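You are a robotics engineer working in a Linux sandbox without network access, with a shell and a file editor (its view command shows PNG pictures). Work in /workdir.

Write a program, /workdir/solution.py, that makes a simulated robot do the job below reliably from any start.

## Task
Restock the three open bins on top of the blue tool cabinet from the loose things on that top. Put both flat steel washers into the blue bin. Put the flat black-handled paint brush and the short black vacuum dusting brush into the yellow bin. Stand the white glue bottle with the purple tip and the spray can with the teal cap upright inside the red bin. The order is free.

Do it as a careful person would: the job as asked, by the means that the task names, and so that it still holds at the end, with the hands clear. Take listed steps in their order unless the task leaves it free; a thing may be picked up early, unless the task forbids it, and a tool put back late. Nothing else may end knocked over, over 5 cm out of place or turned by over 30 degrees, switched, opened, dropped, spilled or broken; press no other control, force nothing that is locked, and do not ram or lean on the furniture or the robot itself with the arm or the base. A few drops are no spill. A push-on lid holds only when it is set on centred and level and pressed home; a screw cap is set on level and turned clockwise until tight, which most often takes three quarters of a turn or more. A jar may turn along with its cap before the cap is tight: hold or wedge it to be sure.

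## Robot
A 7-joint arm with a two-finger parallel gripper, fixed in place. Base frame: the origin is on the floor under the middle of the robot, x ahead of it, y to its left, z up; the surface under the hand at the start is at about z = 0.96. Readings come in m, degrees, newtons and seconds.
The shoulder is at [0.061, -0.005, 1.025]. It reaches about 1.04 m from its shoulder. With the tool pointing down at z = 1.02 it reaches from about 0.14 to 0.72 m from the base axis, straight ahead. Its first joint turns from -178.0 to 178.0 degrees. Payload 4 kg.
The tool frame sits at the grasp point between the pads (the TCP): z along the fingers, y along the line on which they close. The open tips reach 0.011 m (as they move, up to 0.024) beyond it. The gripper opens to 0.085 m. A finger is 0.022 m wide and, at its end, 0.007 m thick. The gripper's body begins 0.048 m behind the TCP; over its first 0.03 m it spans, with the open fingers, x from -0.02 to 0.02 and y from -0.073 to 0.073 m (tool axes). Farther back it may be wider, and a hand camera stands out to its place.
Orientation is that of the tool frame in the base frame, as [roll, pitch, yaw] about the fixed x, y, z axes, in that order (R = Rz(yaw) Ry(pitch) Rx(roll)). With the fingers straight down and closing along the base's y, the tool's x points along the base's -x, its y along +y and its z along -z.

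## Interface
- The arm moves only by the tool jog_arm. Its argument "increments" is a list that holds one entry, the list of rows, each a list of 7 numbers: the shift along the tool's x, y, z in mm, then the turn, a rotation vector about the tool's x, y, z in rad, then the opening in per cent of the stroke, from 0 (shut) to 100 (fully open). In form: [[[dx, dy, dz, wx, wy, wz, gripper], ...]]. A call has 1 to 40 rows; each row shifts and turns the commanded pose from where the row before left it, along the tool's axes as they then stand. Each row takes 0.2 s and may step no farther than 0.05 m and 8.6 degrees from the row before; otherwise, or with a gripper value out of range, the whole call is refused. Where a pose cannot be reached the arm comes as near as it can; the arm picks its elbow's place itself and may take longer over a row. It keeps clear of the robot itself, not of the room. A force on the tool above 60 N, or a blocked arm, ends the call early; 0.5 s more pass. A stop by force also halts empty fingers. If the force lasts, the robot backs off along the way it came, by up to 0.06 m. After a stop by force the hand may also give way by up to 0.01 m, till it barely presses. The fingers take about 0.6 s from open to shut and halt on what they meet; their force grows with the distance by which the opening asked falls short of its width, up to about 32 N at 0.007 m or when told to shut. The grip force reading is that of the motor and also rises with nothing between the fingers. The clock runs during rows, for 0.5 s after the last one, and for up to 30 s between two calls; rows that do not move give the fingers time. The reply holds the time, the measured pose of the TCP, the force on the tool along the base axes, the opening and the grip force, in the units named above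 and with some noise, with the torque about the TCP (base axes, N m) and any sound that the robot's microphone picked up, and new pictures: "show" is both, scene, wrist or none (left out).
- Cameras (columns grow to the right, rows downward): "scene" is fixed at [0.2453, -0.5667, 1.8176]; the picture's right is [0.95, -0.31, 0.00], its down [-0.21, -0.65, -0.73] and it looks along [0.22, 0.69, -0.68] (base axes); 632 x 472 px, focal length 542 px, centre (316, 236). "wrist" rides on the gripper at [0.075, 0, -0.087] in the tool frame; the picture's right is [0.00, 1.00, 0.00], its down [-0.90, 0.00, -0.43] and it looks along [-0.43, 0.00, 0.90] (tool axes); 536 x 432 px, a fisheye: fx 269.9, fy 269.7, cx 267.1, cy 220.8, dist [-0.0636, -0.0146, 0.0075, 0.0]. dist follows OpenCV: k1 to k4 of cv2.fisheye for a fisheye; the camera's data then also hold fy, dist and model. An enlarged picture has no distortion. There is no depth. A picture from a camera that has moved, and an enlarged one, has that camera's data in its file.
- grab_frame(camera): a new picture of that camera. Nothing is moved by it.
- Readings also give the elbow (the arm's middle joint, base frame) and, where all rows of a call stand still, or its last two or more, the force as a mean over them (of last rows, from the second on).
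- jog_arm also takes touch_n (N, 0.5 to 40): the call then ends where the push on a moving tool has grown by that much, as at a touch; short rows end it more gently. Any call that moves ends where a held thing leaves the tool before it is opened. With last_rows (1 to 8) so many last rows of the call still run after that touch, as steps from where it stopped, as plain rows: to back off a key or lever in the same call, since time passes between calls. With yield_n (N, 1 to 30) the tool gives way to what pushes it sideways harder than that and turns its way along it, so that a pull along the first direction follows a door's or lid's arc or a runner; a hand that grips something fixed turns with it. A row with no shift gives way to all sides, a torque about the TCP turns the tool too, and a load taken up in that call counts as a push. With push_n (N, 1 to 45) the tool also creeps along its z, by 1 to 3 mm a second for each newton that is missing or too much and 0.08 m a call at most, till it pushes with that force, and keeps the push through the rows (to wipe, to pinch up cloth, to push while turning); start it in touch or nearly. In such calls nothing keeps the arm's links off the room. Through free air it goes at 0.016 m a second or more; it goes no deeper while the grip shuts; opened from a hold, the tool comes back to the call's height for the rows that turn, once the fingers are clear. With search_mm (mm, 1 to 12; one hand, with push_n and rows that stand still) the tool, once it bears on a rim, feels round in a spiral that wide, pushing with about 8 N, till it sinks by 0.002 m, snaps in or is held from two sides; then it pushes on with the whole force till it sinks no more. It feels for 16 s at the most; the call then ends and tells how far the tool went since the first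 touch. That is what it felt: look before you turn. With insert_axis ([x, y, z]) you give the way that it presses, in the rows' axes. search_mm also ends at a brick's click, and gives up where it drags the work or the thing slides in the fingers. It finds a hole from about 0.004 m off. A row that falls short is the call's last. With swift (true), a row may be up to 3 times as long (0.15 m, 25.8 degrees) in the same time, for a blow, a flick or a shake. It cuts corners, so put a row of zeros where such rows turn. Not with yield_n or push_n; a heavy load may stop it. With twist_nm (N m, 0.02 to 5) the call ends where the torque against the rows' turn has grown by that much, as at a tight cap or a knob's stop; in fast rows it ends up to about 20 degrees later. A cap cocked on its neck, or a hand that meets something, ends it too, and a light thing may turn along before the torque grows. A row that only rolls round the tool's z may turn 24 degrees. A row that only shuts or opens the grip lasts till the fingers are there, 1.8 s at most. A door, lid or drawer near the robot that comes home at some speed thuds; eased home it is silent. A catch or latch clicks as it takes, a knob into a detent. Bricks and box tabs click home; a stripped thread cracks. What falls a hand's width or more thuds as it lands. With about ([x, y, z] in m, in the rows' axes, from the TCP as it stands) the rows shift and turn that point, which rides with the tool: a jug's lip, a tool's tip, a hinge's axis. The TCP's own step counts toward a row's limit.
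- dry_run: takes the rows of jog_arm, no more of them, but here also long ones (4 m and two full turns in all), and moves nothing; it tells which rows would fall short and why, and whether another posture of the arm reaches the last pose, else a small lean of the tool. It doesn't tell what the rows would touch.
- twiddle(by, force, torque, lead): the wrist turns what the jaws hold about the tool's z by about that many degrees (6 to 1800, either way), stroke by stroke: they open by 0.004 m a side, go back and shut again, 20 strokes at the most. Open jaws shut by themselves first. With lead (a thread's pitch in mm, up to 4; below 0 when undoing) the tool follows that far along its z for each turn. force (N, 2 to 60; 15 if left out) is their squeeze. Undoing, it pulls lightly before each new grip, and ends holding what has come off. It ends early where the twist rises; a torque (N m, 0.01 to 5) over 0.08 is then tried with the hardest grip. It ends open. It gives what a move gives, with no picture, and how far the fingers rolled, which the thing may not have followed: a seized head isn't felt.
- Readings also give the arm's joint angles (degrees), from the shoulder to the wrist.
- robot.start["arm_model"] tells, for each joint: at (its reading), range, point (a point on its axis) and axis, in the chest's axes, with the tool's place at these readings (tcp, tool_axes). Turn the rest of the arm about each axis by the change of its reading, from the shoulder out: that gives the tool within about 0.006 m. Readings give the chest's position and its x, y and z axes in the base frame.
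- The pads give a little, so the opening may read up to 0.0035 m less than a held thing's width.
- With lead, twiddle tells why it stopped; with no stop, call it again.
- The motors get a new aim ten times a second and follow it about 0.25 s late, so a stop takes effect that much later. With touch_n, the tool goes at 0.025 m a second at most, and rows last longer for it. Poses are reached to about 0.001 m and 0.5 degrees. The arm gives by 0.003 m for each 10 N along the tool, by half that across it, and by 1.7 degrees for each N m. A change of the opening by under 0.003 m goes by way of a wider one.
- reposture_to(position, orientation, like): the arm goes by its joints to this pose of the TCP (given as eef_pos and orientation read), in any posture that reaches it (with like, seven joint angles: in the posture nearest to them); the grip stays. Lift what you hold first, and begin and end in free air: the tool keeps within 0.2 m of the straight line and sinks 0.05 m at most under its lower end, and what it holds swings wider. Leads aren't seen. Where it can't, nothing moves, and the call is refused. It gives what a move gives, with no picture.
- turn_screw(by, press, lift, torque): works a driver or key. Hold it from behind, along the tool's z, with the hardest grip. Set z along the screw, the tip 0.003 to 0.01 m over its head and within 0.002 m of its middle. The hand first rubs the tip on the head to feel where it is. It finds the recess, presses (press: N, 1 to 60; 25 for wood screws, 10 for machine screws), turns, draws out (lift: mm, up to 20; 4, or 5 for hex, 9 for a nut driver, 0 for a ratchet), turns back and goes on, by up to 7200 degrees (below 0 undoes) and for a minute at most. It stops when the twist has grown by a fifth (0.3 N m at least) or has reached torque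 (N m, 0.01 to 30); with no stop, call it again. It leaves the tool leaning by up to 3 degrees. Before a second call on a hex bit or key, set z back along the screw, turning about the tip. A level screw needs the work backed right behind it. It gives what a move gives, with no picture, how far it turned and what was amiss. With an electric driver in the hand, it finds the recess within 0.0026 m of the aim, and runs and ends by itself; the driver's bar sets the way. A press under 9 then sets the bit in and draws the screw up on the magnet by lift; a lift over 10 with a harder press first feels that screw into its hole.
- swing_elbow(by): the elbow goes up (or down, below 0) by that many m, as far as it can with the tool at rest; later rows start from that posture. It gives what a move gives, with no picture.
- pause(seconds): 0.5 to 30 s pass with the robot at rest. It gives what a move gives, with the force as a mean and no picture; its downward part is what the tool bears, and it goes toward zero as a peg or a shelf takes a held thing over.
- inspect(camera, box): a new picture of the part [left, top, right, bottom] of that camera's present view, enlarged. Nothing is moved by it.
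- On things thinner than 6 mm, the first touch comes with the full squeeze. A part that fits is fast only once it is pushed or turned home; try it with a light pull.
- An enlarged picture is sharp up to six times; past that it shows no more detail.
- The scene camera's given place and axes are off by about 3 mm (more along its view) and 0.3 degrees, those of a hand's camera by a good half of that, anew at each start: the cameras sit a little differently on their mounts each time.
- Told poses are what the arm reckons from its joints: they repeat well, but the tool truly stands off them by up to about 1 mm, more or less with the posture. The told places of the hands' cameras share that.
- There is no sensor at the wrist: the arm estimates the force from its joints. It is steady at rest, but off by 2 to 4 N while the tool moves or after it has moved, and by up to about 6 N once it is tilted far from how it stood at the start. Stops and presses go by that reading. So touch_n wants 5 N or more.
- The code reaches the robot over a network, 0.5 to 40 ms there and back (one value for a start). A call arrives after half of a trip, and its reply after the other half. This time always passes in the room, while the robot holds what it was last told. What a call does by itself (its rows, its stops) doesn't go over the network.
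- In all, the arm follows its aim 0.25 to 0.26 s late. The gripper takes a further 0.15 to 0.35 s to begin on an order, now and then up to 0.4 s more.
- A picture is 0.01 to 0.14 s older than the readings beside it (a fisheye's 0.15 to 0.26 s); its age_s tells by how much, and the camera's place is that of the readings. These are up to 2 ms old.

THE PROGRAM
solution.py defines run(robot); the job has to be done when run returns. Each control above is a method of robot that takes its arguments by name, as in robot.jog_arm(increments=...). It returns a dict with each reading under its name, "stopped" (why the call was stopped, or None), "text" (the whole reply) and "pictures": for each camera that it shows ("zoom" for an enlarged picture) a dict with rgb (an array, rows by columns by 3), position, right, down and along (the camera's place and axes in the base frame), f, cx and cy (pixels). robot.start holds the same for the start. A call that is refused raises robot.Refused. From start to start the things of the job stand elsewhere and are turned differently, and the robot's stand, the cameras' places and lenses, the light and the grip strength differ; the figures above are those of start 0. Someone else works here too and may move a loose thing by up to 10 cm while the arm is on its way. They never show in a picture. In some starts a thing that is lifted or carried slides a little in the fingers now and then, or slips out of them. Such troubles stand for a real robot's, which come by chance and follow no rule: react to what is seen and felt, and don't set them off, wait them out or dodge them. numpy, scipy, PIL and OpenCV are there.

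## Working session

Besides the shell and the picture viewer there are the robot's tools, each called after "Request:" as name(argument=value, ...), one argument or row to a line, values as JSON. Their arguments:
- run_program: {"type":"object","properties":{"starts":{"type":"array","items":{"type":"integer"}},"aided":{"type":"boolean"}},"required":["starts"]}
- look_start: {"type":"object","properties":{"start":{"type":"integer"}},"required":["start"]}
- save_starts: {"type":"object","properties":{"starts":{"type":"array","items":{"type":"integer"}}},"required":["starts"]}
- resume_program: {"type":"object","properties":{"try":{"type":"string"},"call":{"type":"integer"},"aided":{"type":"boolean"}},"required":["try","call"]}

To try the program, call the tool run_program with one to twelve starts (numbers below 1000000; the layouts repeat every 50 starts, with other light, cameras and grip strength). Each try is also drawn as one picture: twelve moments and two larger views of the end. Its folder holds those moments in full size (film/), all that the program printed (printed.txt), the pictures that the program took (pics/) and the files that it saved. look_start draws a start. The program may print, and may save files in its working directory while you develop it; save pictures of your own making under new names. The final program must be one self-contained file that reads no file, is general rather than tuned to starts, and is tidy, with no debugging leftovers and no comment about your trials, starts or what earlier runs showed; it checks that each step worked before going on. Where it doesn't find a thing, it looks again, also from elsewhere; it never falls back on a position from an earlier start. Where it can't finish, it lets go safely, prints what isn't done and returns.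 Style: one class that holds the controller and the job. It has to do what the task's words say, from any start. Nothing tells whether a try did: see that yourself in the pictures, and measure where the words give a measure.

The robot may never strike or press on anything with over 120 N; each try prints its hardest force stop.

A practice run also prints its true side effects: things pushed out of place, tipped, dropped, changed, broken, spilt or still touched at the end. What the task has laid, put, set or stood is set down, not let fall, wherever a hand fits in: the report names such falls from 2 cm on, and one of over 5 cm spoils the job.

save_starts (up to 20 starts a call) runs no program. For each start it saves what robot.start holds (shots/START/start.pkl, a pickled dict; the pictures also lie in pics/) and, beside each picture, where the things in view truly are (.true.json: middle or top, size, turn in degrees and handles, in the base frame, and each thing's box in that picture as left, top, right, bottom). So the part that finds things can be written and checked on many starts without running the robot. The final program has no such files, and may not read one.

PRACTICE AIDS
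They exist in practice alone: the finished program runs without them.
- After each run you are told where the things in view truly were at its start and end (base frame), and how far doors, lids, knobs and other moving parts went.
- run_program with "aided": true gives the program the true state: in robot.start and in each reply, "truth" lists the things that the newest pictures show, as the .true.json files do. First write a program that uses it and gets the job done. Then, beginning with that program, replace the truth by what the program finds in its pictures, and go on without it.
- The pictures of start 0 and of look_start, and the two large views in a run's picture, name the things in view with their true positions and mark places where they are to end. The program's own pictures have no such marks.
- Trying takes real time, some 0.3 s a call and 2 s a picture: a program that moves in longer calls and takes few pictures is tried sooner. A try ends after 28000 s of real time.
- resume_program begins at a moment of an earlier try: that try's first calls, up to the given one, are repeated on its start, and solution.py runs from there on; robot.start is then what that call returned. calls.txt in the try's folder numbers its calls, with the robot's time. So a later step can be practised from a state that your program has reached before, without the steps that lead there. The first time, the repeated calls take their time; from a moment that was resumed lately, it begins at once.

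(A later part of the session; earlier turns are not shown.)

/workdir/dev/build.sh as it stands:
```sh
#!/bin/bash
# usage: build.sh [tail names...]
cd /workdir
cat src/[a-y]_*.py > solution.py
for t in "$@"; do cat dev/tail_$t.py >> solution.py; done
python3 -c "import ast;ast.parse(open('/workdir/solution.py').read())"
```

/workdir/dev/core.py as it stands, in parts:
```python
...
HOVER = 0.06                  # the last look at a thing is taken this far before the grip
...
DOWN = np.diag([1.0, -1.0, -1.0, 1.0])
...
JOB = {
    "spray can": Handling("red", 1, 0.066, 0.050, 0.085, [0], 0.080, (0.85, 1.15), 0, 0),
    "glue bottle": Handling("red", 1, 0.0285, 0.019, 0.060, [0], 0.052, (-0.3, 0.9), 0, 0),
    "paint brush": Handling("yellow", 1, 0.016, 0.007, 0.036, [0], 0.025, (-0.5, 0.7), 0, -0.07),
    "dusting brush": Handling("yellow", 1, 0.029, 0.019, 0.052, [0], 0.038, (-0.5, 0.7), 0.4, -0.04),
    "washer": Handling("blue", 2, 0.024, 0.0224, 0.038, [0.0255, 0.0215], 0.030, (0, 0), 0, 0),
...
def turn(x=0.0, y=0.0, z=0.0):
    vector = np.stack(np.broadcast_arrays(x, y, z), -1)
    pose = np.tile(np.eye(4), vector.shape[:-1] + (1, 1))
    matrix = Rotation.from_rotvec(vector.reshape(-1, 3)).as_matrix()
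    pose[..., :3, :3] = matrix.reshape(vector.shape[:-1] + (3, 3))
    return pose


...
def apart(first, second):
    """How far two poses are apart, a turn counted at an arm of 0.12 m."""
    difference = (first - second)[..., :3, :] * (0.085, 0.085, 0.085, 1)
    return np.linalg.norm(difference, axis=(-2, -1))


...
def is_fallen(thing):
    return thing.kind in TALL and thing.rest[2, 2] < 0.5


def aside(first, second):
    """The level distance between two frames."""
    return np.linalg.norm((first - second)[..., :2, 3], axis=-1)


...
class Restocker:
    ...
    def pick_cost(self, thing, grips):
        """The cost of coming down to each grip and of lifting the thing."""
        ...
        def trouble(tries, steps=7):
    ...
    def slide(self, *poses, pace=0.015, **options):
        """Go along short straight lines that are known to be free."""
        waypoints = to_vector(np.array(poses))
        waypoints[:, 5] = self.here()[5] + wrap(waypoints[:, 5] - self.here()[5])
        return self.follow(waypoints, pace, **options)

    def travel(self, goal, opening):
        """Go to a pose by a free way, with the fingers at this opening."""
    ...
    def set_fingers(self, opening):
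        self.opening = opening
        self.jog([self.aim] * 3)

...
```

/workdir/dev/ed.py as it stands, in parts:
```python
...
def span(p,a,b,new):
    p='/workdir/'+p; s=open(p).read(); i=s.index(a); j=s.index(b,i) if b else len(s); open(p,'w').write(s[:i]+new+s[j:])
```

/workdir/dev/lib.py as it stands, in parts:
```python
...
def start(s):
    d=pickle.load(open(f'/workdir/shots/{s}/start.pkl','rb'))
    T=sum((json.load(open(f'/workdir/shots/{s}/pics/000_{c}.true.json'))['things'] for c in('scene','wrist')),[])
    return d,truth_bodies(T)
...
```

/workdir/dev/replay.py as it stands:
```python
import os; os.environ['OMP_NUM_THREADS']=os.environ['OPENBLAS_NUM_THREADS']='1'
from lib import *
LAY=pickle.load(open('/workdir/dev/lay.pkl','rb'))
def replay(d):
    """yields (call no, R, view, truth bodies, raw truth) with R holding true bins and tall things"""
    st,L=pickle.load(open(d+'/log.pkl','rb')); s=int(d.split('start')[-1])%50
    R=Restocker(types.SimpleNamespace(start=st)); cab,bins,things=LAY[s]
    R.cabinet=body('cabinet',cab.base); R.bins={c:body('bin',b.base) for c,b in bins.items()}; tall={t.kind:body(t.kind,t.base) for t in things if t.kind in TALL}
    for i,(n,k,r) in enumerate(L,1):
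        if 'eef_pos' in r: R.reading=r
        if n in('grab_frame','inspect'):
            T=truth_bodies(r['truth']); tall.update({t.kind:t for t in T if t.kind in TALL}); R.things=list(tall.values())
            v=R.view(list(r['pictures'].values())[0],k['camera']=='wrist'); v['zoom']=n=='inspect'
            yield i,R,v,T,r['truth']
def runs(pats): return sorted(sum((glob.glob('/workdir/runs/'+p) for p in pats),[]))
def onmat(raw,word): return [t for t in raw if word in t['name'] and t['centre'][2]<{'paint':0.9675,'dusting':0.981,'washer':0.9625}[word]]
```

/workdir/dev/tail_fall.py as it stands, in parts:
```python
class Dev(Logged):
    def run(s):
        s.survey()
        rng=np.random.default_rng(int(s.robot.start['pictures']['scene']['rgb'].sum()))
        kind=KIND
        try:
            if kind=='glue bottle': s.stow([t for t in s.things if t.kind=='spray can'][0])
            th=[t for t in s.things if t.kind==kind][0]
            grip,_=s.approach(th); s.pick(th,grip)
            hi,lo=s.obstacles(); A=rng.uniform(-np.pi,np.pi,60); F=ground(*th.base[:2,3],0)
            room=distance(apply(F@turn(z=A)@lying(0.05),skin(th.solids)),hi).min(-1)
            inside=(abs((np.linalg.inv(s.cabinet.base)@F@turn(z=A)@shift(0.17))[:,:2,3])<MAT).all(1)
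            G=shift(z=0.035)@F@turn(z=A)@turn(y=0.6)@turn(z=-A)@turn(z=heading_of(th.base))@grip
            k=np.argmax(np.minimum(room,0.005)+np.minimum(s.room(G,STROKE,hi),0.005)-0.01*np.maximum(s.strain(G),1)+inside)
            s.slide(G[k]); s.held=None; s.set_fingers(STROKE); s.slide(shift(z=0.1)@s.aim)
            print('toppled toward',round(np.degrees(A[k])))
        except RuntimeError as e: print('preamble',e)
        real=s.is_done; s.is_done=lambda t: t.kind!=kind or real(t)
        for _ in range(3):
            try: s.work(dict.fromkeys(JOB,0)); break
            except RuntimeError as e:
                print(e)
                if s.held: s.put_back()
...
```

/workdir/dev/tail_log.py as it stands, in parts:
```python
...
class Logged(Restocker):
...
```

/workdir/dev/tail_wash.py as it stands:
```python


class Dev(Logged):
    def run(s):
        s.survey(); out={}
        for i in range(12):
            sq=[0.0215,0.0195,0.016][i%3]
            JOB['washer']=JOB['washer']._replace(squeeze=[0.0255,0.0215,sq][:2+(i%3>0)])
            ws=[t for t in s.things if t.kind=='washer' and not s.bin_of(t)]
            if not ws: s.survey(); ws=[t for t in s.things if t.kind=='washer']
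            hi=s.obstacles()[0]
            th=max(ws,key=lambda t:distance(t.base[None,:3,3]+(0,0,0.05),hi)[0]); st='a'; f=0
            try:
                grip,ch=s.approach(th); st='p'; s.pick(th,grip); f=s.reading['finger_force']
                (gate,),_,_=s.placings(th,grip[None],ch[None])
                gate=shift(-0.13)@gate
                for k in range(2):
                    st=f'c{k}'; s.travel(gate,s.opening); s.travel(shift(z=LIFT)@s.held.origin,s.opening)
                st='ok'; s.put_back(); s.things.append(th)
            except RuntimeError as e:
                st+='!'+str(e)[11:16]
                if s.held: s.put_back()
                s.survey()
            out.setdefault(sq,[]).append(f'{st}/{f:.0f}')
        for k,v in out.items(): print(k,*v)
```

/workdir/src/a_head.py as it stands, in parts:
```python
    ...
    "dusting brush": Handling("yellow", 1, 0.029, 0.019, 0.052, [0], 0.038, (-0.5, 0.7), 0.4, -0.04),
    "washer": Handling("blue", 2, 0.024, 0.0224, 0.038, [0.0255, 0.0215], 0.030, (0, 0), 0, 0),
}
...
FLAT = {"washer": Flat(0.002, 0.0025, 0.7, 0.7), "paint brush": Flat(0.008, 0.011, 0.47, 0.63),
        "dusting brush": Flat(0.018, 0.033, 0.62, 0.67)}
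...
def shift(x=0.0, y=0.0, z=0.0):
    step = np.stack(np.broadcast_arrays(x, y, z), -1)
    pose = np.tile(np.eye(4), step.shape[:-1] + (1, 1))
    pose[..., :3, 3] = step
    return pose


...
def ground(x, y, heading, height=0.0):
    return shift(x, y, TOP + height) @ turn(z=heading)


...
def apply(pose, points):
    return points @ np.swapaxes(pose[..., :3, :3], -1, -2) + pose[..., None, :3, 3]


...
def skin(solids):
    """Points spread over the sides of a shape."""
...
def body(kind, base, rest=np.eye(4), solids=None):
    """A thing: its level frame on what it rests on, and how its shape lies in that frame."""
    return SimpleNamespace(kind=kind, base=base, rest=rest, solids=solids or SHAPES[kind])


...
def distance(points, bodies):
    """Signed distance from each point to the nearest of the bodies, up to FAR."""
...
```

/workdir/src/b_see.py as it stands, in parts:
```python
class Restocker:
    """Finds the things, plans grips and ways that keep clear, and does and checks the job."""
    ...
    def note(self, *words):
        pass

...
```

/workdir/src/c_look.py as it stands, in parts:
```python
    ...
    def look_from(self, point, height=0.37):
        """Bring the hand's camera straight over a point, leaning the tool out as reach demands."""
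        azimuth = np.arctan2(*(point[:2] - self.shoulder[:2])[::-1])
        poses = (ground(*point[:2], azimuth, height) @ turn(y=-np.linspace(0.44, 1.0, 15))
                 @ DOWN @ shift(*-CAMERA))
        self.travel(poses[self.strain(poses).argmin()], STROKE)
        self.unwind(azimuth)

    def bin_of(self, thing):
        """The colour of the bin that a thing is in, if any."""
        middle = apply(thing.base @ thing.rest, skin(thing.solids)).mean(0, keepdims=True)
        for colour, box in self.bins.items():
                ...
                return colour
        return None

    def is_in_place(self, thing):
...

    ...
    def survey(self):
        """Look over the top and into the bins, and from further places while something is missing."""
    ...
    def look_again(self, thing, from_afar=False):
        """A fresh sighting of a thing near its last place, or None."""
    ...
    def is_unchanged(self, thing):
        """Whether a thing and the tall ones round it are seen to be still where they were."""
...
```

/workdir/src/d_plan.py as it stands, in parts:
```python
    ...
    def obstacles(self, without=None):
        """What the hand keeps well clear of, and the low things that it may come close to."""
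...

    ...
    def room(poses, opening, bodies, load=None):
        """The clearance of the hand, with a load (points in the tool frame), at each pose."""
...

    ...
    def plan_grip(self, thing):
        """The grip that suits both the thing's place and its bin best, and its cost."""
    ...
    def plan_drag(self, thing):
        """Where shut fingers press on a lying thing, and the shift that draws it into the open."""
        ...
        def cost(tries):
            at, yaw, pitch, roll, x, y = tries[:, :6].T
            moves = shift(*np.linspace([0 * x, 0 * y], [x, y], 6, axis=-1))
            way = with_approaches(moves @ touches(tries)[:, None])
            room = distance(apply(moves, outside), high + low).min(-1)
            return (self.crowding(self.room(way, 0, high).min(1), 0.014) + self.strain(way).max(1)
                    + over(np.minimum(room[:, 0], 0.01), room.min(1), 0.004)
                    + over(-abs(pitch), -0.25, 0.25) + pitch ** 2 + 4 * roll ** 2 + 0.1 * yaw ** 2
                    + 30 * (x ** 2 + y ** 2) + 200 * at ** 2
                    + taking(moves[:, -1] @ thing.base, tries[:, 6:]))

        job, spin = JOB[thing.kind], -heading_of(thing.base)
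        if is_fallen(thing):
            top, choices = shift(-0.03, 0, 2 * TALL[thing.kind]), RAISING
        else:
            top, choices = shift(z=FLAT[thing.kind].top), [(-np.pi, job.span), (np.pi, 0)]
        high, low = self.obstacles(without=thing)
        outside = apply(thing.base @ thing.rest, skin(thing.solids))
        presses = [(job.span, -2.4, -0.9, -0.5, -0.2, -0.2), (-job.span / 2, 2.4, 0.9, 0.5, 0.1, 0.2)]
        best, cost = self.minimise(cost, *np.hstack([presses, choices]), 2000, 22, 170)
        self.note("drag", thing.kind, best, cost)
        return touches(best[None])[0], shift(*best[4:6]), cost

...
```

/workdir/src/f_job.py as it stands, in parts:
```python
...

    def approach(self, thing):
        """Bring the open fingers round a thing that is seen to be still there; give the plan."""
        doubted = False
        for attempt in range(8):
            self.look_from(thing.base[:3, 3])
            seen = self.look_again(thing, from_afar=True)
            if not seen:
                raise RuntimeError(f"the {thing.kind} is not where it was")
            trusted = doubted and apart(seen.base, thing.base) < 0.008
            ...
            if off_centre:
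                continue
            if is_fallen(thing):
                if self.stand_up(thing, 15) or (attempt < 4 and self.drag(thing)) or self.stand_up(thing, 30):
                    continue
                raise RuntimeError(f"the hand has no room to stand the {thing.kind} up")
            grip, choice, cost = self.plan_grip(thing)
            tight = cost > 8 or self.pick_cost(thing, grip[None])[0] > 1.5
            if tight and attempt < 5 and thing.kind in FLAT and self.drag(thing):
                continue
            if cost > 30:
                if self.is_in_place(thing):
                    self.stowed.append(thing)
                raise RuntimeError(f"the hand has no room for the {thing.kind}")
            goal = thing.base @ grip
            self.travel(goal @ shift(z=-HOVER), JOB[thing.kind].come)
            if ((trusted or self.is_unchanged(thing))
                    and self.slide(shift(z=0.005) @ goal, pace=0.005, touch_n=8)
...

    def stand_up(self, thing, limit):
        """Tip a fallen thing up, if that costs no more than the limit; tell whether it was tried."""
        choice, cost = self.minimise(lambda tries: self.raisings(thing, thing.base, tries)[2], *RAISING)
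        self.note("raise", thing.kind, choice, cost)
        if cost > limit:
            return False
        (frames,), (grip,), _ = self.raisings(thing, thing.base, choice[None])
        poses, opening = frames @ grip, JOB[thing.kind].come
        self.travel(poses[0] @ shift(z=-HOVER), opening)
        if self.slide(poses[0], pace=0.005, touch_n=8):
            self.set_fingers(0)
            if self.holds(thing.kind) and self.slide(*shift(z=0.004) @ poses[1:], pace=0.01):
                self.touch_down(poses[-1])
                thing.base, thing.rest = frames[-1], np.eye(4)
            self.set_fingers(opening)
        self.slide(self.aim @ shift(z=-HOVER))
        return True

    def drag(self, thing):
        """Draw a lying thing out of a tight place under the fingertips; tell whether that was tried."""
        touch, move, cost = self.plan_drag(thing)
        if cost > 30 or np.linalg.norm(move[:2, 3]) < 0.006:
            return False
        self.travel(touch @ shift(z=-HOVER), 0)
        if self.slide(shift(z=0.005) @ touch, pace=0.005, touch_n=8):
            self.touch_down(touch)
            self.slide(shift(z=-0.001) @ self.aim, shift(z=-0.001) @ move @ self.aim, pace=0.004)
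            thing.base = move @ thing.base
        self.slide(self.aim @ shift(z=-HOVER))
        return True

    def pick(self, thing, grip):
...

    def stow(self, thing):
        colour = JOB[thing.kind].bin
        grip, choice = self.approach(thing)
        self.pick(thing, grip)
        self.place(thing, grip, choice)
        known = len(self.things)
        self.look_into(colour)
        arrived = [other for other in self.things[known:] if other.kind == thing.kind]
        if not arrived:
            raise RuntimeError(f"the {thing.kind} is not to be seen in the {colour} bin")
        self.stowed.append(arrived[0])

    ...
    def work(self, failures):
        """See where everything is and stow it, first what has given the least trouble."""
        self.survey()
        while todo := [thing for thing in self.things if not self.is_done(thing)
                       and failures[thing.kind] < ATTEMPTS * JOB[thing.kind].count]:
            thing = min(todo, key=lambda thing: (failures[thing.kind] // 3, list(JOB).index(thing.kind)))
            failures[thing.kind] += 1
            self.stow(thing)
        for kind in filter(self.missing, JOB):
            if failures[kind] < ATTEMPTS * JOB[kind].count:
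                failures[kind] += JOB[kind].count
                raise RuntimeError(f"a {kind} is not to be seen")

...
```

Request:
run_program(
  starts=[176,183,181,187,193,198],
  aided=true,
)

```text
start 176: the program ran to its end; ended at 648 s after 452 calls; force stops 0; side effects: washer was dropped, not set down; washer was let fall 12 cm into its place; picture: runs/034_start176/film.png
truly, at the start (base frame, m): washer middle [0.372, 0.091, 0.961], turned -12.0 degrees; parts bin middle [0.657, 0.08, 1.022], turned -90.0 degrees; washer middle [0.46, 0.029, 0.961], turned 47.0 degrees; black-handled paint brush middle [0.531, 0.2, 0.966], turned -90.0 degrees; parts bin middle [0.657, 0.3, 1.022], turned -90.0 degrees; black dusting brush attachment middle [0.458, 0.302, 0.979], turned -87.0 degrees; glue bottle middle [0.467, -0.079, 1.047], turned 62.0 degrees; parts bin top [0.657, -0.14, 0.964], turned -90.0 degrees; contact cleaner can middle [0.381, -0.21, 1.041], turned 108.0 degrees; lid middle [0.381, -0.21, 1.113], turned 108.0 degrees
truly, at the end (base frame, m): washer middle [0.516, 0.093, 0.961], turned -101.0 degrees; parts bin middle [0.657, 0.08, 1.022], turned -90.0 degrees; washer middle [0.486, -0.032, 0.961], turned 174.0 degrees; black-handled paint brush middle [0.531, 0.2, 0.966], turned -90.0 degrees; parts bin middle [0.657, 0.3, 1.022], turned -90.0 degrees; black dusting brush attachment middle [0.458, 0.302, 0.979], turned -87.0 degrees; glue bottle middle [0.467, -0.079, 1.047], turned 62.0 degrees; contact cleaner can middle [0.381, -0.21, 1.041], turned 108.0 degrees; toothbrush middle [0.655, 0.258, 0.972], turned 0.0 degrees; torch middle [0.63, 0.615, 1.053], turned -5.0 degrees; top tool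 cabinet drawer middle [0.458, 0.08, 0.841], slid to 0.0 (shut 0.0, open 0.375)
truly, parts that move: top tool cabinet drawer slides from 0 (shut) to 375 (open) mm: 0 at the start, 0 to 0 on the way, 0 at the end; second tool cabinet drawer slides from 0 (shut) to 375 (open) mm: 0 at the start, 0 to 0 on the way, 0 at the end; third tool cabinet drawer slides from 0 (shut) to 375 (open) mm: 0 at the start, 0 to 0 on the way, 0 at the end
0.0215 ok/7 p!slipp/0 ok/7 c1!slipp/7
0.0195 c1!slipp/14 ok/12 c0!slipp/14 ok/14
0.016 ok/22 c0!slipp/23 ok/22 c1!slipp/23

start 183: the program ran to its end; ended at 566 s after 331 calls; force stops 0; side effects: none; picture: runs/034_start183/film.png
truly, at the start (base frame, m): washer middle [0.369, -0.149, 0.961], turned 164.0 degrees; parts bin middle [0.657, -0.02, 1.022], turned -90.0 degrees; washer middle [0.375, 0.076, 0.961], turned 71.0 degrees; black-handled paint brush middle [0.466, 0.07, 0.966], turned -6.0 degrees; parts bin middle [0.657, 0.2, 1.022], turned -90.0 degrees; black dusting brush attachment middle [0.458, 0.202, 0.979], turned -87.0 degrees; glue bottle middle [0.374, -0.081, 1.047], turned -114.0 degrees; parts bin top [0.657, -0.24, 0.964], turned -90.0 degrees; contact cleaner can middle [0.447, -0.296, 1.041], turned 72.0 degrees
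truly, at the end (base frame, m): washer middle [0.369, -0.149, 0.961], turned 164.0 degrees; parts bin middle [0.657, -0.02, 1.022], turned -90.0 degrees; washer middle [0.396, 0.005, 0.961], turned 76.0 degrees; black-handled paint brush middle [0.466, 0.07, 0.966], turned -6.0 degrees; parts bin middle [0.657, 0.2, 1.022], turned -90.0 degrees; black dusting brush attachment middle [0.458, 0.202, 0.979], turned -87.0 degrees; glue bottle middle [0.374, -0.081, 1.047], turned -114.0 degrees; parts bin top [0.657, -0.24, 0.964], turned -90.0 degrees; contact cleaner can middle [0.447, -0.296, 1.041], turned 72.0 degrees; top tool cabinet drawer middle [0.458, -0.02, 0.841], slid to 0.0 (shut 0.0, open 0.375); lid middle [0.447, -0.296, 1.113], turned 72.0 degrees; second tool cabinet drawer middle [0.458, -0.02, 0.694], slid to 0.0 (shut 0.0, open 0.375); parts bin middle [0.657, -0.24, 1.022], turned -90.0 degrees
truly, parts that move: top tool cabinet drawer slides from 0 (shut) to 375 (open) mm: 0 at the start, 0 to 0 on the way, 0 at the end; second tool cabinet drawer slides from 0 (shut) to 375 (open) mm: 0 at the start, 0 to 0 on the way, 0 at the end
0.0215 ok/5 ok/5 ok/4 ok/5
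0.0195 ok/8 ok/9 ok/8 ok/8
0.016 ok/20 ok/21 ok/20 ok/21

start 181: the program ran to its end; ended at 709 s after 315 calls; force stops 0; side effects: none; picture: runs/034_start181/film.png
truly, at the start (base frame, m): washer middle [0.47, -0.054, 0.961], turned -4.0 degrees; parts bin middle [0.75, 0.075, 1.022], turned -8.0 degrees; washer middle [0.444, 0.026, 0.961], turned -170.0 degrees; black-handled paint brush middle [0.461, 0.152, 0.966], turned 24.0 degrees; parts bin middle [0.707, 0.3, 1.022], turned -90.0 degrees; black dusting brush attachment middle [0.508, 0.302, 0.979], turned -87.0 degrees; glue bottle middle [0.534, 0.005, 1.047], turned 117.0 degrees; parts bin top [0.707, -0.14, 0.964], turned -90.0 degrees; contact cleaner can middle [0.451, -0.183, 1.041], turned -55.0 degrees; lid middle [0.451, -0.183, 1.113], turned -55.0 degrees
truly, at the end (base frame, m): washer middle [0.47, -0.054, 0.961], turned -4.0 degrees; parts bin middle [0.75, 0.075, 1.022], turned -8.0 degrees; washer middle [0.44, 0.015, 0.961], turned -154.0 degrees; black-handled paint brush middle [0.461, 0.152, 0.966], turned 24.0 degrees; parts bin middle [0.707, 0.3, 1.022], turned -90.0 degrees; black dusting brush attachment middle [0.508, 0.302, 0.979], turned -87.0 degrees; glue bottle middle [0.534, 0.005, 1.047], turned 117.0 degrees; parts bin top [0.707, -0.14, 0.964], turned -90.0 degrees; contact cleaner can middle [0.451, -0.183, 1.041], turned -55.0 degrees; lid middle [0.451, -0.183, 1.113], turned -55.0 degrees; top tool cabinet drawer middle [0.508, 0.08, 0.841], slid to 0.0 (shut 0.0, open 0.375); parts bin middle [0.707, -0.14, 1.022], turned -90.0 degrees; second tool cabinet drawer middle [0.508, 0.08, 0.694], slid to 0.0 (shut 0.0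, open 0.375)
truly, parts that move: top tool cabinet drawer slides from 0 (shut) to 375 (open) mm: 0 at the start, 0 to 0 on the way, 0 at the end; second tool cabinet drawer slides from 0 (shut) to 375 (open) mm: 0 at the start, 0 to 0 on the way, 0 at the end; third tool cabinet drawer slides from 0 (shut) to 375 (open) mm: 0 at the start, 0 to 0 on the way, 0 at the end
0.0215 ok/8 ok/5 ok/7 ok/5
0.0195 ok/13 ok/13 ok/13 ok/13
0.016 ok/22 ok/22 ok/22 ok/22

start 187: the program ran to its end; ended at 694 s after 462 calls; force stops 0; side effects: washer was dropped, not set down; washer was let fall 9 cm into its place; picture: runs/034_start187/film.png
truly, at the start (base frame, m): washer middle [0.463, -0.041, 0.961], turned 82.0 degrees; parts bin middle [0.652, -0.004, 1.022], turned -99.0 degrees; washer middle [0.448, -0.151, 0.961], turned -143.0 degrees; black-handled paint brush middle [0.581, 0.15, 0.966], turned -90.0 degrees; parts bin middle [0.707, 0.25, 1.022], turned -90.0 degrees; black dusting brush attachment middle [0.508, 0.252, 0.979], turned -87.0 degrees; glue bottle middle [0.539, -0.249, 1.047], turned 92.0 degrees; parts bin top [0.707, -0.19, 0.964], turned -90.0 degrees; contact cleaner can middle [0.452, -0.261, 1.041], turned 166.0 degrees; lid middle [0.452, -0.261, 1.113], turned 166.0 degrees
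truly, at the end (base frame, m): washer middle [0.468, -0.045, 0.961], turned 91.0 degrees; parts bin middle [0.652, -0.004, 1.022], turned -99.0 degrees; washer middle [0.532, -0.023, 1.03], turned 151.0 degrees; black-handled paint brush middle [0.581, 0.15, 0.966], turned -90.0 degrees; parts bin middle [0.707, 0.25, 1.022], turned -90.0 degrees; black dusting brush attachment middle [0.508, 0.252, 0.979], turned -87.0 degrees; glue bottle middle [0.539, -0.249, 1.047], turned 92.0 degrees; contact cleaner can middle [0.453, -0.262, 1.041], turned 164.0 degrees; toothbrush middle [0.705, 0.208, 0.972], turned 0.0 degrees; top tool cabinet drawer middle [0.508, 0.03, 0.841], slid to 0.0 (shut 0.0, open 0.375); torch middle [0.68, 0.564, 1.053], turned -5.0 degrees
truly, parts that move: top tool cabinet drawer slides from 0 (shut) to 375 (open) mm: 0 at the start, 0 to 0 on the way, 0 at the end; second tool cabinet drawer slides from 0 (shut) to 375 (open) mm: 0 at the start, 0 to 0 on the way, 0 at the end; third tool cabinet drawer slides from 0 (shut) to 375 (open) mm: 0 at the start, 0 to 0 on the way, 0 at the end
0.0215 ok/4 c0!slipp/5 ok/4 c0!slipp/6
0.0195 ok/9 ok/9 ok/9 ok/8
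0.016 p!slipp/0 c0!slipp/18 ok/18 c1!slipp/18

start 193: the program ran to its end; ended at 891 s after 585 calls; force stops 0; side effects: washer was dropped, not set down; washer was dropped, not set down; washer was let fall 8 cm into its place; washer was let fall 14 cm into its place; picture: runs/034_start193/film.png
truly, at the start (base frame, m): washer middle [0.506, 0.02, 0.961], turned 72.0 degrees; parts bin middle [0.661, -0.054, 1.022], turned -82.0 degrees; washer middle [0.48, -0.094, 0.961], turned 123.0 degrees; black-handled paint brush middle [0.55, 0.082, 0.966], turned -96.0 degrees; parts bin middle [0.707, 0.2, 1.022], turned -90.0 degrees; black dusting brush attachment middle [0.508, 0.202, 0.979], turned -87.0 degrees; glue bottle middle [0.425, -0.09, 1.047], turned 125.0 degrees; parts bin top [0.639, -0.266, 0.964], turned -84.0 degrees; contact cleaner can middle [0.439, -0.269, 1.041], turned 172.0 degrees
truly, at the end (base frame, m): washer middle [0.569, 0.212, 0.961], turned -49.0 degrees; parts bin middle [0.661, -0.054, 1.022], turned -82.0 degrees; washer middle [0.5, -0.047, 0.961], turned -42.0 degrees; black-handled paint brush middle [0.55, 0.085, 0.966], turned -100.0 degrees; parts bin middle [0.707, 0.2, 1.022], turned -90.0 degrees; black dusting brush attachment middle [0.508, 0.203, 0.979], turned -86.0 degrees; glue bottle middle [0.425, -0.09, 1.047], turned 125.0 degrees; parts bin top [0.639, -0.266, 0.964], turned -84.0 degrees; contact cleaner can middle [0.439, -0.269, 1.041], turned 172.0 degrees; toothbrush middle [0.705, 0.158, 0.972], turned 0.0 degrees; torch middle [0.68, 0.514, 1.053], turned -5.0 degrees
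truly, parts that move: top tool cabinet drawer slides from 0 (shut) to 375 (open) mm: 0 at the start, 0 to 0 on the way, 0 at the end; second tool cabinet drawer slides from 0 (shut) to 375 (open) mm: 0 at the start, 0 to 0 on the way, 0 at the end; third tool cabinet drawer slides from 0 (shut) to 375 (open) mm: 0 at the start, 0 to 0 on the way, 0 at the end
0.0215 c0!slipp/6 ok/8 c1!slipp/7 p!slipp/0
0.0195 ok/12 ok/12 c1!slipp/13 ok/12
0.016 c0!slipp/24 c0!slipp/24 c0!slipp/24 c0!slipp/25

start 198: the program ran to its end; ended at 845 s after 566 calls; force stops 0; side effects: parts bin was pushed out of place; picture: runs/034_start198/film.png
truly, at the start (base frame, m): washer middle [0.446, 0.066, 0.961], turned -101.0 degrees; parts bin middle [0.713, -0.009, 1.022], turned 94.0 degrees; washer middle [0.519, -0.202, 0.961], turned -40.0 degrees; black-handled paint brush middle [0.534, 0.081, 0.966], turned 175.0 degrees; parts bin middle [0.707, 0.2, 1.022], turned -90.0 degrees; black dusting brush attachment middle [0.508, 0.202, 0.979], turned -87.0 degrees; glue bottle middle [0.507, -0.068, 1.047], turned 105.0 degrees; parts bin top [0.671, -0.211, 0.964], turned 85.0 degrees; contact cleaner can middle [0.452, -0.3, 1.041], turned 60.0 degrees; lid middle [0.452, -0.3, 1.113], turned 60.0 degrees; parts bin middle [0.671, -0.211, 1.022], turned 85.0 degrees
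truly, at the end (base frame, m): parts bin middle [0.624, 0.066, 1.028], turned 73.0 degrees; washer middle [0.624, -0.089, 0.961], turned -4.0 degrees; black-handled paint brush middle [0.487, 0.085, 0.966], turned 176.0 degrees; parts bin middle [0.707, 0.211, 1.022], turned -107.0 degrees; glue bottle middle [0.507, -0.068, 1.047], turned 105.0 degrees; parts bin top [0.67, -0.211, 0.964], turned 85.0 degrees; contact cleaner can middle [0.452, -0.3, 1.041], turned 60.0 degrees; parts bin middle [0.67, -0.211, 1.022], turned 85.0 degrees; top tool cabinet drawer middle [0.508, -0.02, 0.841], slid to 0.0 (shut 0.0, open 0.375); lid middle [0.452, -0.3, 1.113], turned 60.0 degrees
truly, parts that move: top tool cabinet drawer slides from 0 (shut) to 375 (open) mm: 0 at the start, 0 to 0 on the way, 0 at the end
0.0215 ok/5 ok/5 c0!slipp/4 a! not /0
0.0195 ok/9 c0!slipp/9 c1!slipp/9 a!s no /0
0.016 c1!slipp/18 c1!slipp/18 c0!slipp/18 ok/17
```

```bash
cd /workdir; python3 dev/ev.py '034_start198' 2>&1 | tr ';' '\n' | grep -E "bin|paint|dust" | head -20; grep -E "drag|plan |BIN blue|ADD washer" runs/034_start198/notes.txt | tail -24 | cut -c1-170; echo; grep -A9 "drag" runs/033_start187/notes.txt | sed -E 's/q \[[^]]*\]//; s/jog_arm//' | cut -c1-170
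```

```text
== 034_start198 grip 20: #72 paint slid [1, 0, 29] tilt 0>0 d99 w24
 #78 paint slid [0, 0, -30] tilt 0>0 d88 w23
    [124] ADD washer [0.474, -0.148, 0.96] -0.164
    [124] ADD washer [0.566, -0.038, 0.96] -0.164
    [124] BIN blue [0.715, -0.007] -175.604
    [128] plan washer [-2.762, 0.0, 0.0, 0.0, 0.014, 0.002, 0.671, 0.021, -0.018, 0.005, -0.038, 0.006, 0.308] 0.62
    [141] ADD washer [0.566, -0.039, 0.96] -0.164
    [142] BIN blue [0.714, -0.008] -174.757
    [143] ADD washer [0.648, -0.112, 0.96] -0.164
    [146] plan washer [-0.231, 0.0, 0.0, 0.0, -0.033, 0.007, -0.677, 0.175, -0.093, 0.011, -0.023, -0.024, 0.1] 44.23
    [151] drag washer [0.0, 0.02, 0.199, 0.312, -0.065, 0.2, -2.102, 0.0] 21.005
    [154] plan washer [0.34, 0.0, 0.0, 0.0, 0.022, -0.032, 1.408, 0.002, 0.033, 0.001, -0.02, -0.036, 0.301] 0.78
    [167] ADD washer [0.512, 0.138, 0.96] -0.164
    [167] ADD washer [0.65, -0.111, 0.96] -0.164
    [168] BIN blue [0.628, 0.069] 161.971
    [173] plan washer [-1.669, 0.0, 0.0, 0.0, 0.036, -0.005, 2.075, -0.073, 0.136, 0.006, -0.013, -0.034, 0.297] 47.74
    [178] drag washer [0.0, 1.457, 0.017, 0.148, -0.044, 0.006, -1.673, 0.0] 59.847
    [190] ADD washer [0.65, -0.113, 0.96] -0.164
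    [190] ADD washer [0.512, 0.139, 0.96] -0.164
    [191] BIN blue [0.625, 0.071] 161.31
    [201] plan washer [-1.669, 0.0, 0.0, 0.0, -0.039, 0.032, -1.679, 0.009, -0.016, 0.003, 0.01, 0.007, 0.126] 50.11
    [205] drag washer [0.0, -1.672, -0.0, 0.073, -0.026, 0.027, -1.646, 0.0] 26.896
    [208] plan washer [-1.445, 0.0, 0.0, 0.0, -0.004, -0.012, 0.352, 0.143, 0.114, 0.0, -0.025, -0.011, 0.407] 3.03
    [212] drag washer [0.0, -1.66, 0.125, 0.016, -0.009, 0.008, -1.673, 0.0] 3.575
    [215] plan washer [-1.44, 0.0, 0.0, 0.0, 0.014, -0.007, 0.311, 0.125, 0.049, 0.003, -0.009, 0.001, 0.387] 1.45
    [218] plan washer [-1.893, 0.0, 0.0, 0.0, -0.048, -0.01, 0.331, 0.176, 0.064, 0.0, -0.021, -0.008, 0.081] 1.26

    [59] drag washer [0.0, -2.397, 0.233, 0.044, -0.01, 0.008, 0.447, 0.0] 4.383
    [59] way [0.0, 0.0, 0.0, 0.0, 0.0, 0.0, 0.0, 0.0] 0.0
#208  25  t 325.1 [0.6119, 0.0007, 1.0511] [177.7, -13.2, -137.6] F [0.9, -0.1, -1.0] w 0.0 19.5   
#209  14 {'touch_n': 8} t 328.4 [0.5999, -0.0071, 0.9981] [177.7, -13.2, -137.6] F [0.7, 0.5, -1.0] w 0.0 19.4   
#210  9 {'touch_n': 6} t 330.7 [0.6007, -0.0071, 0.9912] [177.8, -13.1, -137.7] F [-0.8, -0.1, 4.3] w 0.0 14.1   
#211  7  t 332.6 [0.5913, -0.001, 0.9911] [178.1, -12.9, -137.7] F [3.6, -1.3, 7.1] w 0.0 14.3   
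#212  6  t 334.4 [0.6019, 0.0083, 1.0452] [177.7, -13.2, -137.6] F [-0.3, -0.7, -2.3] w 0.0 19.9   
    [59] way [0.0, 0.0, 0.0, 0.0, 0.0, 0.0, 0.0, 0.0] 0.0
#213  25  t 339.9 [0.5634, 0.004, 1.2189] [180.0, -25.3, 0.5] F [-1.2, -0.9, 0.9] w 0.0851 0.0   
#214 grab_frame {'camera': 'wrist'}
```

```bash
cd /workdir; cat > /tmp/e4.py <<'EOF'
import sys; sys.path.insert(0,'dev'); from ed import *
sub('src/d_plan.py',"[x, y], 6, axis=-1","[x, y], 14, axis=-1")
sub('src/d_plan.py',"*np.hstack([presses, choices]), 2000, 22, 170)","*np.hstack([presses, choices]), 1500, 22, 150)")
sub('src/a_head.py',"[0.0255, 0.0215]","[0.0255, 0.02]")
sub('src/f_job.py','''            if tight and attempt < 5 and thing.kind in FLAT and self.drag(thing):
''','''            draggable = thing.kind in FLAT and not self.is_in_place(thing)
            if tight and draggable and attempt < 5 and self.drag(thing):
''')
EOF
python3 /tmp/e4.py; dev/build.sh log; cat > dev/tgap.py <<'EOF'
from replay import *
import time
def one(s):
    d,T=start(s); R=Restocker(types.SimpleNamespace(start=d)); cab,bins,things=LAY[s]; rng=np.random.default_rng(s)
    R.cabinet=body('cabinet',cab.base); R.bins={c:body('bin',b.base) for c,b in bins.items()}
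    hi,lo=R.obstacles(); bl=R.bins['blue'].base
    for _ in range(3000):
        p=bl[:2,3]+(rng.uniform(-0.12,0.0),rng.choice([-1,1])*rng.uniform(0.088,0.13)); th=body('washer',ground(*p,0))
        if distance(apply(th.base,skin(th.solids)),hi).min()>0 and not R.bin_of(th): break
    R.things=[th]; out=[f"{(p-bl[:2,3]).round(2)}"]
    for _ in range(2):
        g,_,c=R.plan_grip(th); out.append(f"g{c:.0f}")
        if c<8: break
        t0=time.process_time(); t,m,c=R.plan_drag(th); dt=time.process_time()-t0
        way=shift(*np.linspace([0,0],m[:2,3],100,axis=-1))@t
        out.append(f"d{c:.0f} {m[:2,3].round(2)} room{1000*R.room(way,0,hi).min():.0f} {dt:.0f}s")
        if c>100: break
        th.base=m@th.base
    return ' '.join(out)
if __name__=='__main__':
    from multiprocessing import Pool
    print('\n'.join(Pool(2).map(one,range(16))))
EOF
cd dev; python3 tgap.py 2>&1 | tail -18 | cut -c1-200
```

```text
[-0.04  0.09] g94 d75 [-0.15  0.  ] room-5 7s g0
[-0.06  0.09] g208 d27 [-0.13 -0.  ] room-1 7s g0
[-0.09 -0.12] g45 d30 [-0.1   0.01] room-1 7s g0
[-0.11 -0.12] g9 d1 [-0.05  0.01] room13 6s g0
[-0.01  0.13] g308 d57 [-0.16 -0.  ] room-3 7s g0
[-0.02 -0.11] g208 d35 [-0.2   0.02] room-3 7s g0
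[-0.06  0.1 ] g67 d54 [-0.11  0.01] room-4 7s g0
[-0.04  0.12] g92 d21 [-0.19  0.01] room-1 6s g0
[-0.08 -0.1 ] g101 d3 [-0.08 -0.  ] room5 6s g0
[-0.02  0.11] g122 d22 [-0.2   0.02] room-1 7s g0
[-0.01 -0.12] g313 d90 [-0.19  0.02] room-8 6s g0
[-0.1   0.11] g79 d1 [-0.07  0.02] room11 6s g0
[-0.09  0.1 ] g15 d4 [-0.08  0.03] room5 7s g0
[-0.09  0.09] g167 d57 [-0.09  0.05] room-4 6s g0
[-0.02  0.12] g49 d21 [-0.19  0.01] room-1 7s g0
[-0.11  0.11] g39 d0 [-0.05 -0.  ] room13 6s g0
```

```bash
cd /workdir; cat > /tmp/e5.py <<'EOF'
import sys; sys.path.insert(0,'dev'); from ed import *
span('src/f_job.py','    def approach(self, thing):','    def stand_up(','''    def approach(self, thing, limit):
        """Bring the open fingers round a thing that is seen to be still there; give the plan.

        No plan that costs more than the limit is carried out.
        """
        doubted = False
        for attempt in range(8):
            self.look_from(thing.base[:3, 3])
            seen = self.look_again(thing, from_afar=True)
            if not seen:
                raise RuntimeError(f"the {thing.kind} is not where it was")
            trusted = doubted and apart(seen.base, thing.base) < 0.008
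            off_centre = aside(seen.base, thing.base) > 0.03
            thing.base, thing.rest, doubted = seen.base, seen.rest, False
            if off_centre:
                continue
            may_drag = attempt < 5 and not self.is_in_place(thing)
            if is_fallen(thing):
                if (self.stand_up(thing, limit / 2) or (may_drag and self.drag(thing, limit))
                        or self.stand_up(thing, limit)):
                    continue
                raise RuntimeError(f"the hand has no room to stand the {thing.kind} up")
            grip, choice, cost = self.plan_grip(thing)
            tight = cost > 8 or self.pick_cost(thing, grip[None])[0] > 1.5
            if tight and may_drag and thing.kind in FLAT and self.drag(thing, limit):
                continue
            if cost > limit:
                if self.is_in_place(thing):
                    self.stowed.append(thing)
                raise RuntimeError(f"the hand has no room for the {thing.kind}")
            goal = thing.base @ grip
            self.travel(goal @ shift(z=-HOVER), JOB[thing.kind].come)
            if ((trusted or self.is_unchanged(thing))
                    and self.slide(shift(z=0.005) @ goal, pace=0.005, touch_n=8)
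                    and (trusted or self.is_unchanged(thing))):
                return grip, choice
            self.note("DOUBT", thing.kind)
            self.slide(goal @ shift(z=-HOVER))
            doubted = True
        raise RuntimeError(f"the fingers do not get round the {thing.kind}")

''')
sub('src/f_job.py','def drag(self, thing):','def drag(self, thing, limit):')
sub('src/f_job.py','if cost > 30 or np.linalg.norm(move','if cost > limit or np.linalg.norm(move')
sub('src/f_job.py','''    def stow(self, thing):
        colour = JOB[thing.kind].bin
        grip, choice = self.approach(thing)
''','''    def stow(self, thing, limit):
        colour = JOB[thing.kind].bin
        grip, choice = self.approach(thing, limit)
''')
sub('src/f_job.py','''        """See where everything is and stow it, first what has given the least trouble."""
''','''        """See where everything is and stow it. What gives trouble waits, then gets tighter plans."""
''')
sub('src/f_job.py','''            self.stow(thing)
''','''            self.stow(thing, limit=30 * min(1 + failures[thing.kind] // 4, 3))
''')
sub('dev/tail_fall.py',"s.approach(th)","s.approach(th,30)")
sub('dev/tail_fall.py',"=='spray can'][0])","=='spray can'][0],30)")
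sub('dev/tail_wash.py',"s.approach(th)","s.approach(th,30)")
EOF
python3 /tmp/e5.py; cat > dev/tail_gap.py <<'EOF'


class Dev(Logged):
    def run(s):
        s.survey(); rng=np.random.default_rng(int(s.robot.start['pictures']['scene']['rgb'].sum()))
        try:
            for k in ('spray can','glue bottle','paint brush','dusting brush'): s.stow([t for t in s.things if t.kind==k][0],30)
            for side in (1,-1):
                th=[t for t in s.things if t.kind=='washer'][0]
                grip,_=s.approach(th,30); s.pick(th,grip)
                p=s.bins['blue'].base[:2,3]+(rng.uniform(-0.09,-0.02),side*rng.uniform(0.095,0.12))
                s.travel(ground(*p,0,0.1)@turn(y=-0.2)@turn(z=np.pi/2)@DOWN,s.opening); s.held=None; s.set_fingers(0.03)
                s.slide(shift(-0.03,0,0.08)@s.aim)
        except RuntimeError as e: print('preamble',e)
        Logged.run(s)
EOF
dev/build.sh log gap
```

```text
(no output)
```

Request:
run_program(
  starts=[170,194,199],
  aided=true,
)

```text
start 170: the program ran to its end; ended at 737 s after 612 calls; force stops 0; side effects: parts bin was pushed out of place; parts bin was pushed out of place; picture: runs/035_start170/film.png
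truly, at the start (base frame, m): washer middle [0.545, 0.012, 0.961], turned -40.0 degrees; parts bin middle [0.707, 0.03, 1.022], turned -90.0 degrees; washer middle [0.424, -0.087, 0.961], turned 84.0 degrees; black-handled paint brush middle [0.581, 0.15, 0.966], turned -90.0 degrees; parts bin middle [0.707, 0.25, 1.022], turned -90.0 degrees; black dusting brush attachment middle [0.508, 0.252, 0.979], turned -87.0 degrees; glue bottle middle [0.436, 0.086, 1.047], turned -115.0 degrees; contact cleaner can middle [0.486, -0.047, 1.041], turned 170.0 degrees; lid middle [0.486, -0.047, 1.113], turned 170.0 degrees
truly, at the end (base frame, m): washer middle [0.645, 0.142, 0.961], turned 48.0 degrees; parts bin middle [0.569, 0.034, 1.022], turned -80.0 degrees; washer middle [0.541, -0.005, 0.965], turned 108.0 degrees; black-handled paint brush middle [0.504, 0.268, 0.97], turned -94.0 degrees; parts bin middle [0.517, 0.267, 1.022], turned -93.0 degrees; black dusting brush attachment middle [0.517, 0.287, 0.993], turned -61.0 degrees; glue bottle middle [0.664, -0.138, 1.051], turned 179.0 degrees; contact cleaner can middle [0.763, -0.176, 1.045], turned -175.0 degrees; toothbrush middle [0.512, 0.223, 0.972], turned -2.0 degrees; lid middle [0.763, -0.176, 1.117], turned -175.0 degrees; parts bin middle [0.711, -0.162, 1.022], turned 75.0 degrees; top tool cabinet drawer middle [0.508, 0.03, 0.841], slid to 0.0 (shut 0.0, open 0.375)
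truly, parts that move: top tool cabinet drawer slides from 0 (shut) to 375 (open) mm: 0 at the start, 0 to 0 on the way, 0 at the end; second tool cabinet drawer slides from 0 (shut) to 375 (open) mm: 0 at the start, 0 to 0 on the way, 0 at the end; third tool cabinet drawer slides from 0 (shut) to 375 (open) mm: 0 at the start, 0 to 0 on the way, 0 at the end
preamble the arm did not get where it was sent
Looking again: the washer slipped out of the fingers.
Looking again: the washer is not where it was.
Looking again: the hand has no room for the washer.
Looking again: the hand has no room for the washer.
Looking again: the hand has no room for the washer.
Looking again: the hand has no room for the washer.
Looking again: the hand has no room for the washer.
Looking again: the hand has no room for the washer.
Looking again: the hand has no room for the washer.
Looking again: the hand has no room for the washer.
Looking again: the hand has no room for the washer.
Looking again: the washer is not where it was.
Not done: 1 washer for the blue bin.

start 194: the program ran to its end; ended at 745 s after 631 calls; force stops 0; side effects: parts bin was pushed out of place; parts bin was pushed out of place; picture: runs/035_start194/film.png
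truly, at the start (base frame, m): washer middle [0.49, 0.052, 0.961], turned -57.0 degrees; parts bin middle [0.757, -0.02, 1.022], turned -90.0 degrees; washer middle [0.49, -0.068, 0.961], turned -43.0 degrees; black-handled paint brush middle [0.631, 0.1, 0.966], turned -90.0 degrees; parts bin middle [0.757, 0.2, 1.022], turned -90.0 degrees; black dusting brush attachment middle [0.558, 0.202, 0.979], turned -87.0 degrees; glue bottle middle [0.583, -0.021, 1.047], turned -83.0 degrees; contact cleaner can middle [0.566, -0.154, 1.041], turned 146.0 degrees; lid middle [0.566, -0.154, 1.113], turned 146.0 degrees
truly, at the end (base frame, m): parts bin middle [0.616, -0.027, 1.022], turned -104.0 degrees; washer middle [0.663, 0.076, 0.961], turned 92.0 degrees; black-handled paint brush middle [0.589, 0.197, 0.97], turned -112.0 degrees; parts bin middle [0.592, 0.2, 1.022], turned -112.0 degrees; black dusting brush attachment middle [0.603, 0.237, 0.987], turned -110.0 degrees; glue bottle middle [0.7, -0.226, 1.051], turned -115.0 degrees; contact cleaner can middle [0.799, -0.237, 1.045], turned -169.0 degrees; toothbrush middle [0.576, 0.158, 0.972], turned -20.0 degrees; lid middle [0.799, -0.237, 1.117], turned -169.0 degrees; top tool cabinet drawer middle [0.558, -0.02, 0.841], slid to 0.0 (shut 0.0, open 0.375); parts bin middle [0.757, -0.24, 1.022], turned -90.0 degrees
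truly, parts that move: top tool cabinet drawer slides from 0 (shut) to 375 (open) mm: 0 at the start, 0 to 0 on the way, 0 at the end; second tool cabinet drawer slides from 0 (shut) to 375 (open) mm: 0 at the start, 0 to 0 on the way, 0 at the end; third tool cabinet drawer slides from 0 (shut) to 375 (open) mm: 0 at the start, 0 to 0 on the way, 0 at the end
Looking again: the washer is not where it was.
Looking again: the hand has no room for the washer.
Looking again: the hand has no room for the washer.
Looking again: the hand has no room for the washer.
Looking again: the washer is not where it was.
Looking again: the hand has no room for the washer.
Looking again: the hand has no room for the washer.
Looking again: the hand has no room for the washer.
Looking again: the hand has no room for the washer.
Looking again: the hand has no room for the washer.
Looking again: the hand has no room for the washer.
Looking again: the hand has no room for the washer.
Not done: 2 washer for the blue bin.

start 199: the program ran to its end; ended at 737 s after 600 calls; force stops 0; side effects: parts bin was pushed out of place; washer was dropped, not set down; washer was let fall 6 cm into its place; picture: runs/035_start199/film.png
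truly, at the start (base frame, m): washer middle [0.431, 0.138, 0.961], turned 165.0 degrees; parts bin middle [0.707, 0.03, 1.022], turned -90.0 degrees; washer middle [0.434, 0.042, 0.961], turned 172.0 degrees; black-handled paint brush middle [0.581, 0.15, 0.966], turned -90.0 degrees; parts bin middle [0.707, 0.25, 1.022], turned -90.0 degrees; black dusting brush attachment middle [0.508, 0.252, 0.979], turned -87.0 degrees; glue bottle middle [0.479, -0.062, 1.047], turned -83.0 degrees; parts bin top [0.707, -0.19, 0.964], turned -90.0 degrees; contact cleaner can middle [0.453, -0.214, 1.041], turned 81.0 degrees; lid middle [0.453, -0.214, 1.113], turned 81.0 degrees
truly, at the end (base frame, m): washer middle [0.598, 0.063, 0.965], turned 54.0 degrees; parts bin middle [0.585, 0.032, 1.022], turned -105.0 degrees; washer middle [0.673, -0.083, 0.961], turned -94.0 degrees; black-handled paint brush middle [0.702, 0.251, 0.97], turned -90.0 degrees; parts bin middle [0.707, 0.25, 1.022], turned -90.0 degrees; black dusting brush attachment middle [0.686, 0.27, 0.992], turned -59.0 degrees; glue bottle middle [0.657, -0.176, 1.051], turned -117.0 degrees; parts bin top [0.707, -0.19, 0.964], turned -90.0 degrees; contact cleaner can middle [0.754, -0.187, 1.045], turned 32.0 degrees; lid middle [0.754, -0.187, 1.117], turned 32.0 degrees; top tool cabinet drawer middle [0.508, 0.03, 0.841], slid to 0.0 (shut 0.0, open 0.375); toothbrush middle [0.705, 0.208, 0.972], turned 0.0 degrees; parts bin middle [0.707, -0.19, 1.022], turned -90.0 degrees
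truly, parts that move: top tool cabinet drawer slides from 0 (shut) to 375 (open) mm: 0 at the start, 0 to 0 on the way, 0 at the end; second tool cabinet drawer slides from 0 (shut) to 375 (open) mm: 0 at the start, 0 to 0 on the way, 0 at the end; third tool cabinet drawer slides from 0 (shut) to 375 (open) mm: 0 at the start, 0 to 0 on the way, 0 at the end
Looking again: the washer is not where it was.
Looking again: the hand has no room for the washer.
Looking again: the hand has no room for the washer.
Looking again: the hand has no room for the washer.
Looking again: the hand has no room for the washer.
Looking again: the hand has no room for the washer.
Looking again: the hand has no room for the washer.
Looking again: the hand has no room for the washer.
Looking again: the hand has no room for the washer.
Looking again: the hand has no room for the washer.
Looking again: the hand has no room for the washer.
Not done: 1 washer for the blue bin.
```

```bash
cd /workdir; for r in 170 194 199; do echo == $r; grep -n -E "drag|plan washer|BIN (blue|yellow)" runs/035_start$r/notes.txt | sed -E 's/plan washer \[.*\]/plan/; s/^([0-9]+): +\[[0-9]+\]/\1/' | awk '{k=$3 $4 $5} /BIN/{if(seen[$3 substr($4,1,5)]++)next} {print}' | head -14 | cut -c1-130; done
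```

```text
== 170
69 BIN blue [0.707, 0.029] 0.153
79 BIN yellow [0.707, 0.251] -0.125
304 plan 0.19
324 plan 0.19
346 plan 0.16
446 plan 82.21
447 drag washer [0.0, 1.567, 0.005, 0.145, -0.187, 0.001, 1.388, 0.0] 26.997
518 BIN blue [0.575, 0.036] 11.346
540 plan 89.29
541 drag washer [0.0, -1.5, 0.228, 0.062, -0.136, -0.0, -1.419, 0.0] 70.962
614 plan 39.45
615 drag washer [0.0, 0.72, 0.518, -0.027, -0.025, -0.035, -2.695, 0.0] 0.384
631 plan 0.23
680 plan 140.96
== 194
70 BIN blue [0.753, -0.021] 0.083
80 BIN yellow [0.754, 0.199] 0.176
307 plan 0.22
341 plan 0.25
437 plan 301.27
438 drag washer [0.0, -1.583, 0.141, -0.059, -0.199, 0.008, 0.041, 0.0] 23.638
508 BIN blue [0.614, -0.027] -14.29
530 plan 295.79
531 drag washer [0.0, -1.797, -0.023, -0.442, -0.199, -0.067, 1.7, 0.0] 159.222
604 plan 105.21
605 drag washer [0.0, -1.604, 0.03, -0.428, -0.179, 0.021, 2.722, 0.0] 30.817
678 plan 105.19
679 drag washer [0.0, -1.577, -0.26, 0.003, -0.09, -0.0, -1.831, 0.0] 101.484
752 plan 105.02
== 199
71 BIN blue [0.708, 0.03] 0.129
81 BIN yellow [0.705, 0.25] -0.402
294 plan 0.16
328 plan 0.19
424 plan 169.36
425 drag washer [0.0, -1.613, 0.156, -0.014, -0.169, 0.01, 2.194, 0.0] 19.78
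495 BIN blue [0.586, 0.031] -14.378
517 plan 157.45
518 drag washer [0.0, 1.784, 0.013, 0.264, -0.182, -0.035, -1.632, 0.0] 125.211
591 plan 59.14
592 drag washer [0.0, -1.654, 0.159, -0.389, -0.144, 0.029, -0.018, 0.0] 5.568
608 plan 0.16
657 plan 153.02
658 drag washer [0.0, 1.358, 0.217, 0.195, -0.197, -0.002, -1.149, 0.0] 95.998
```

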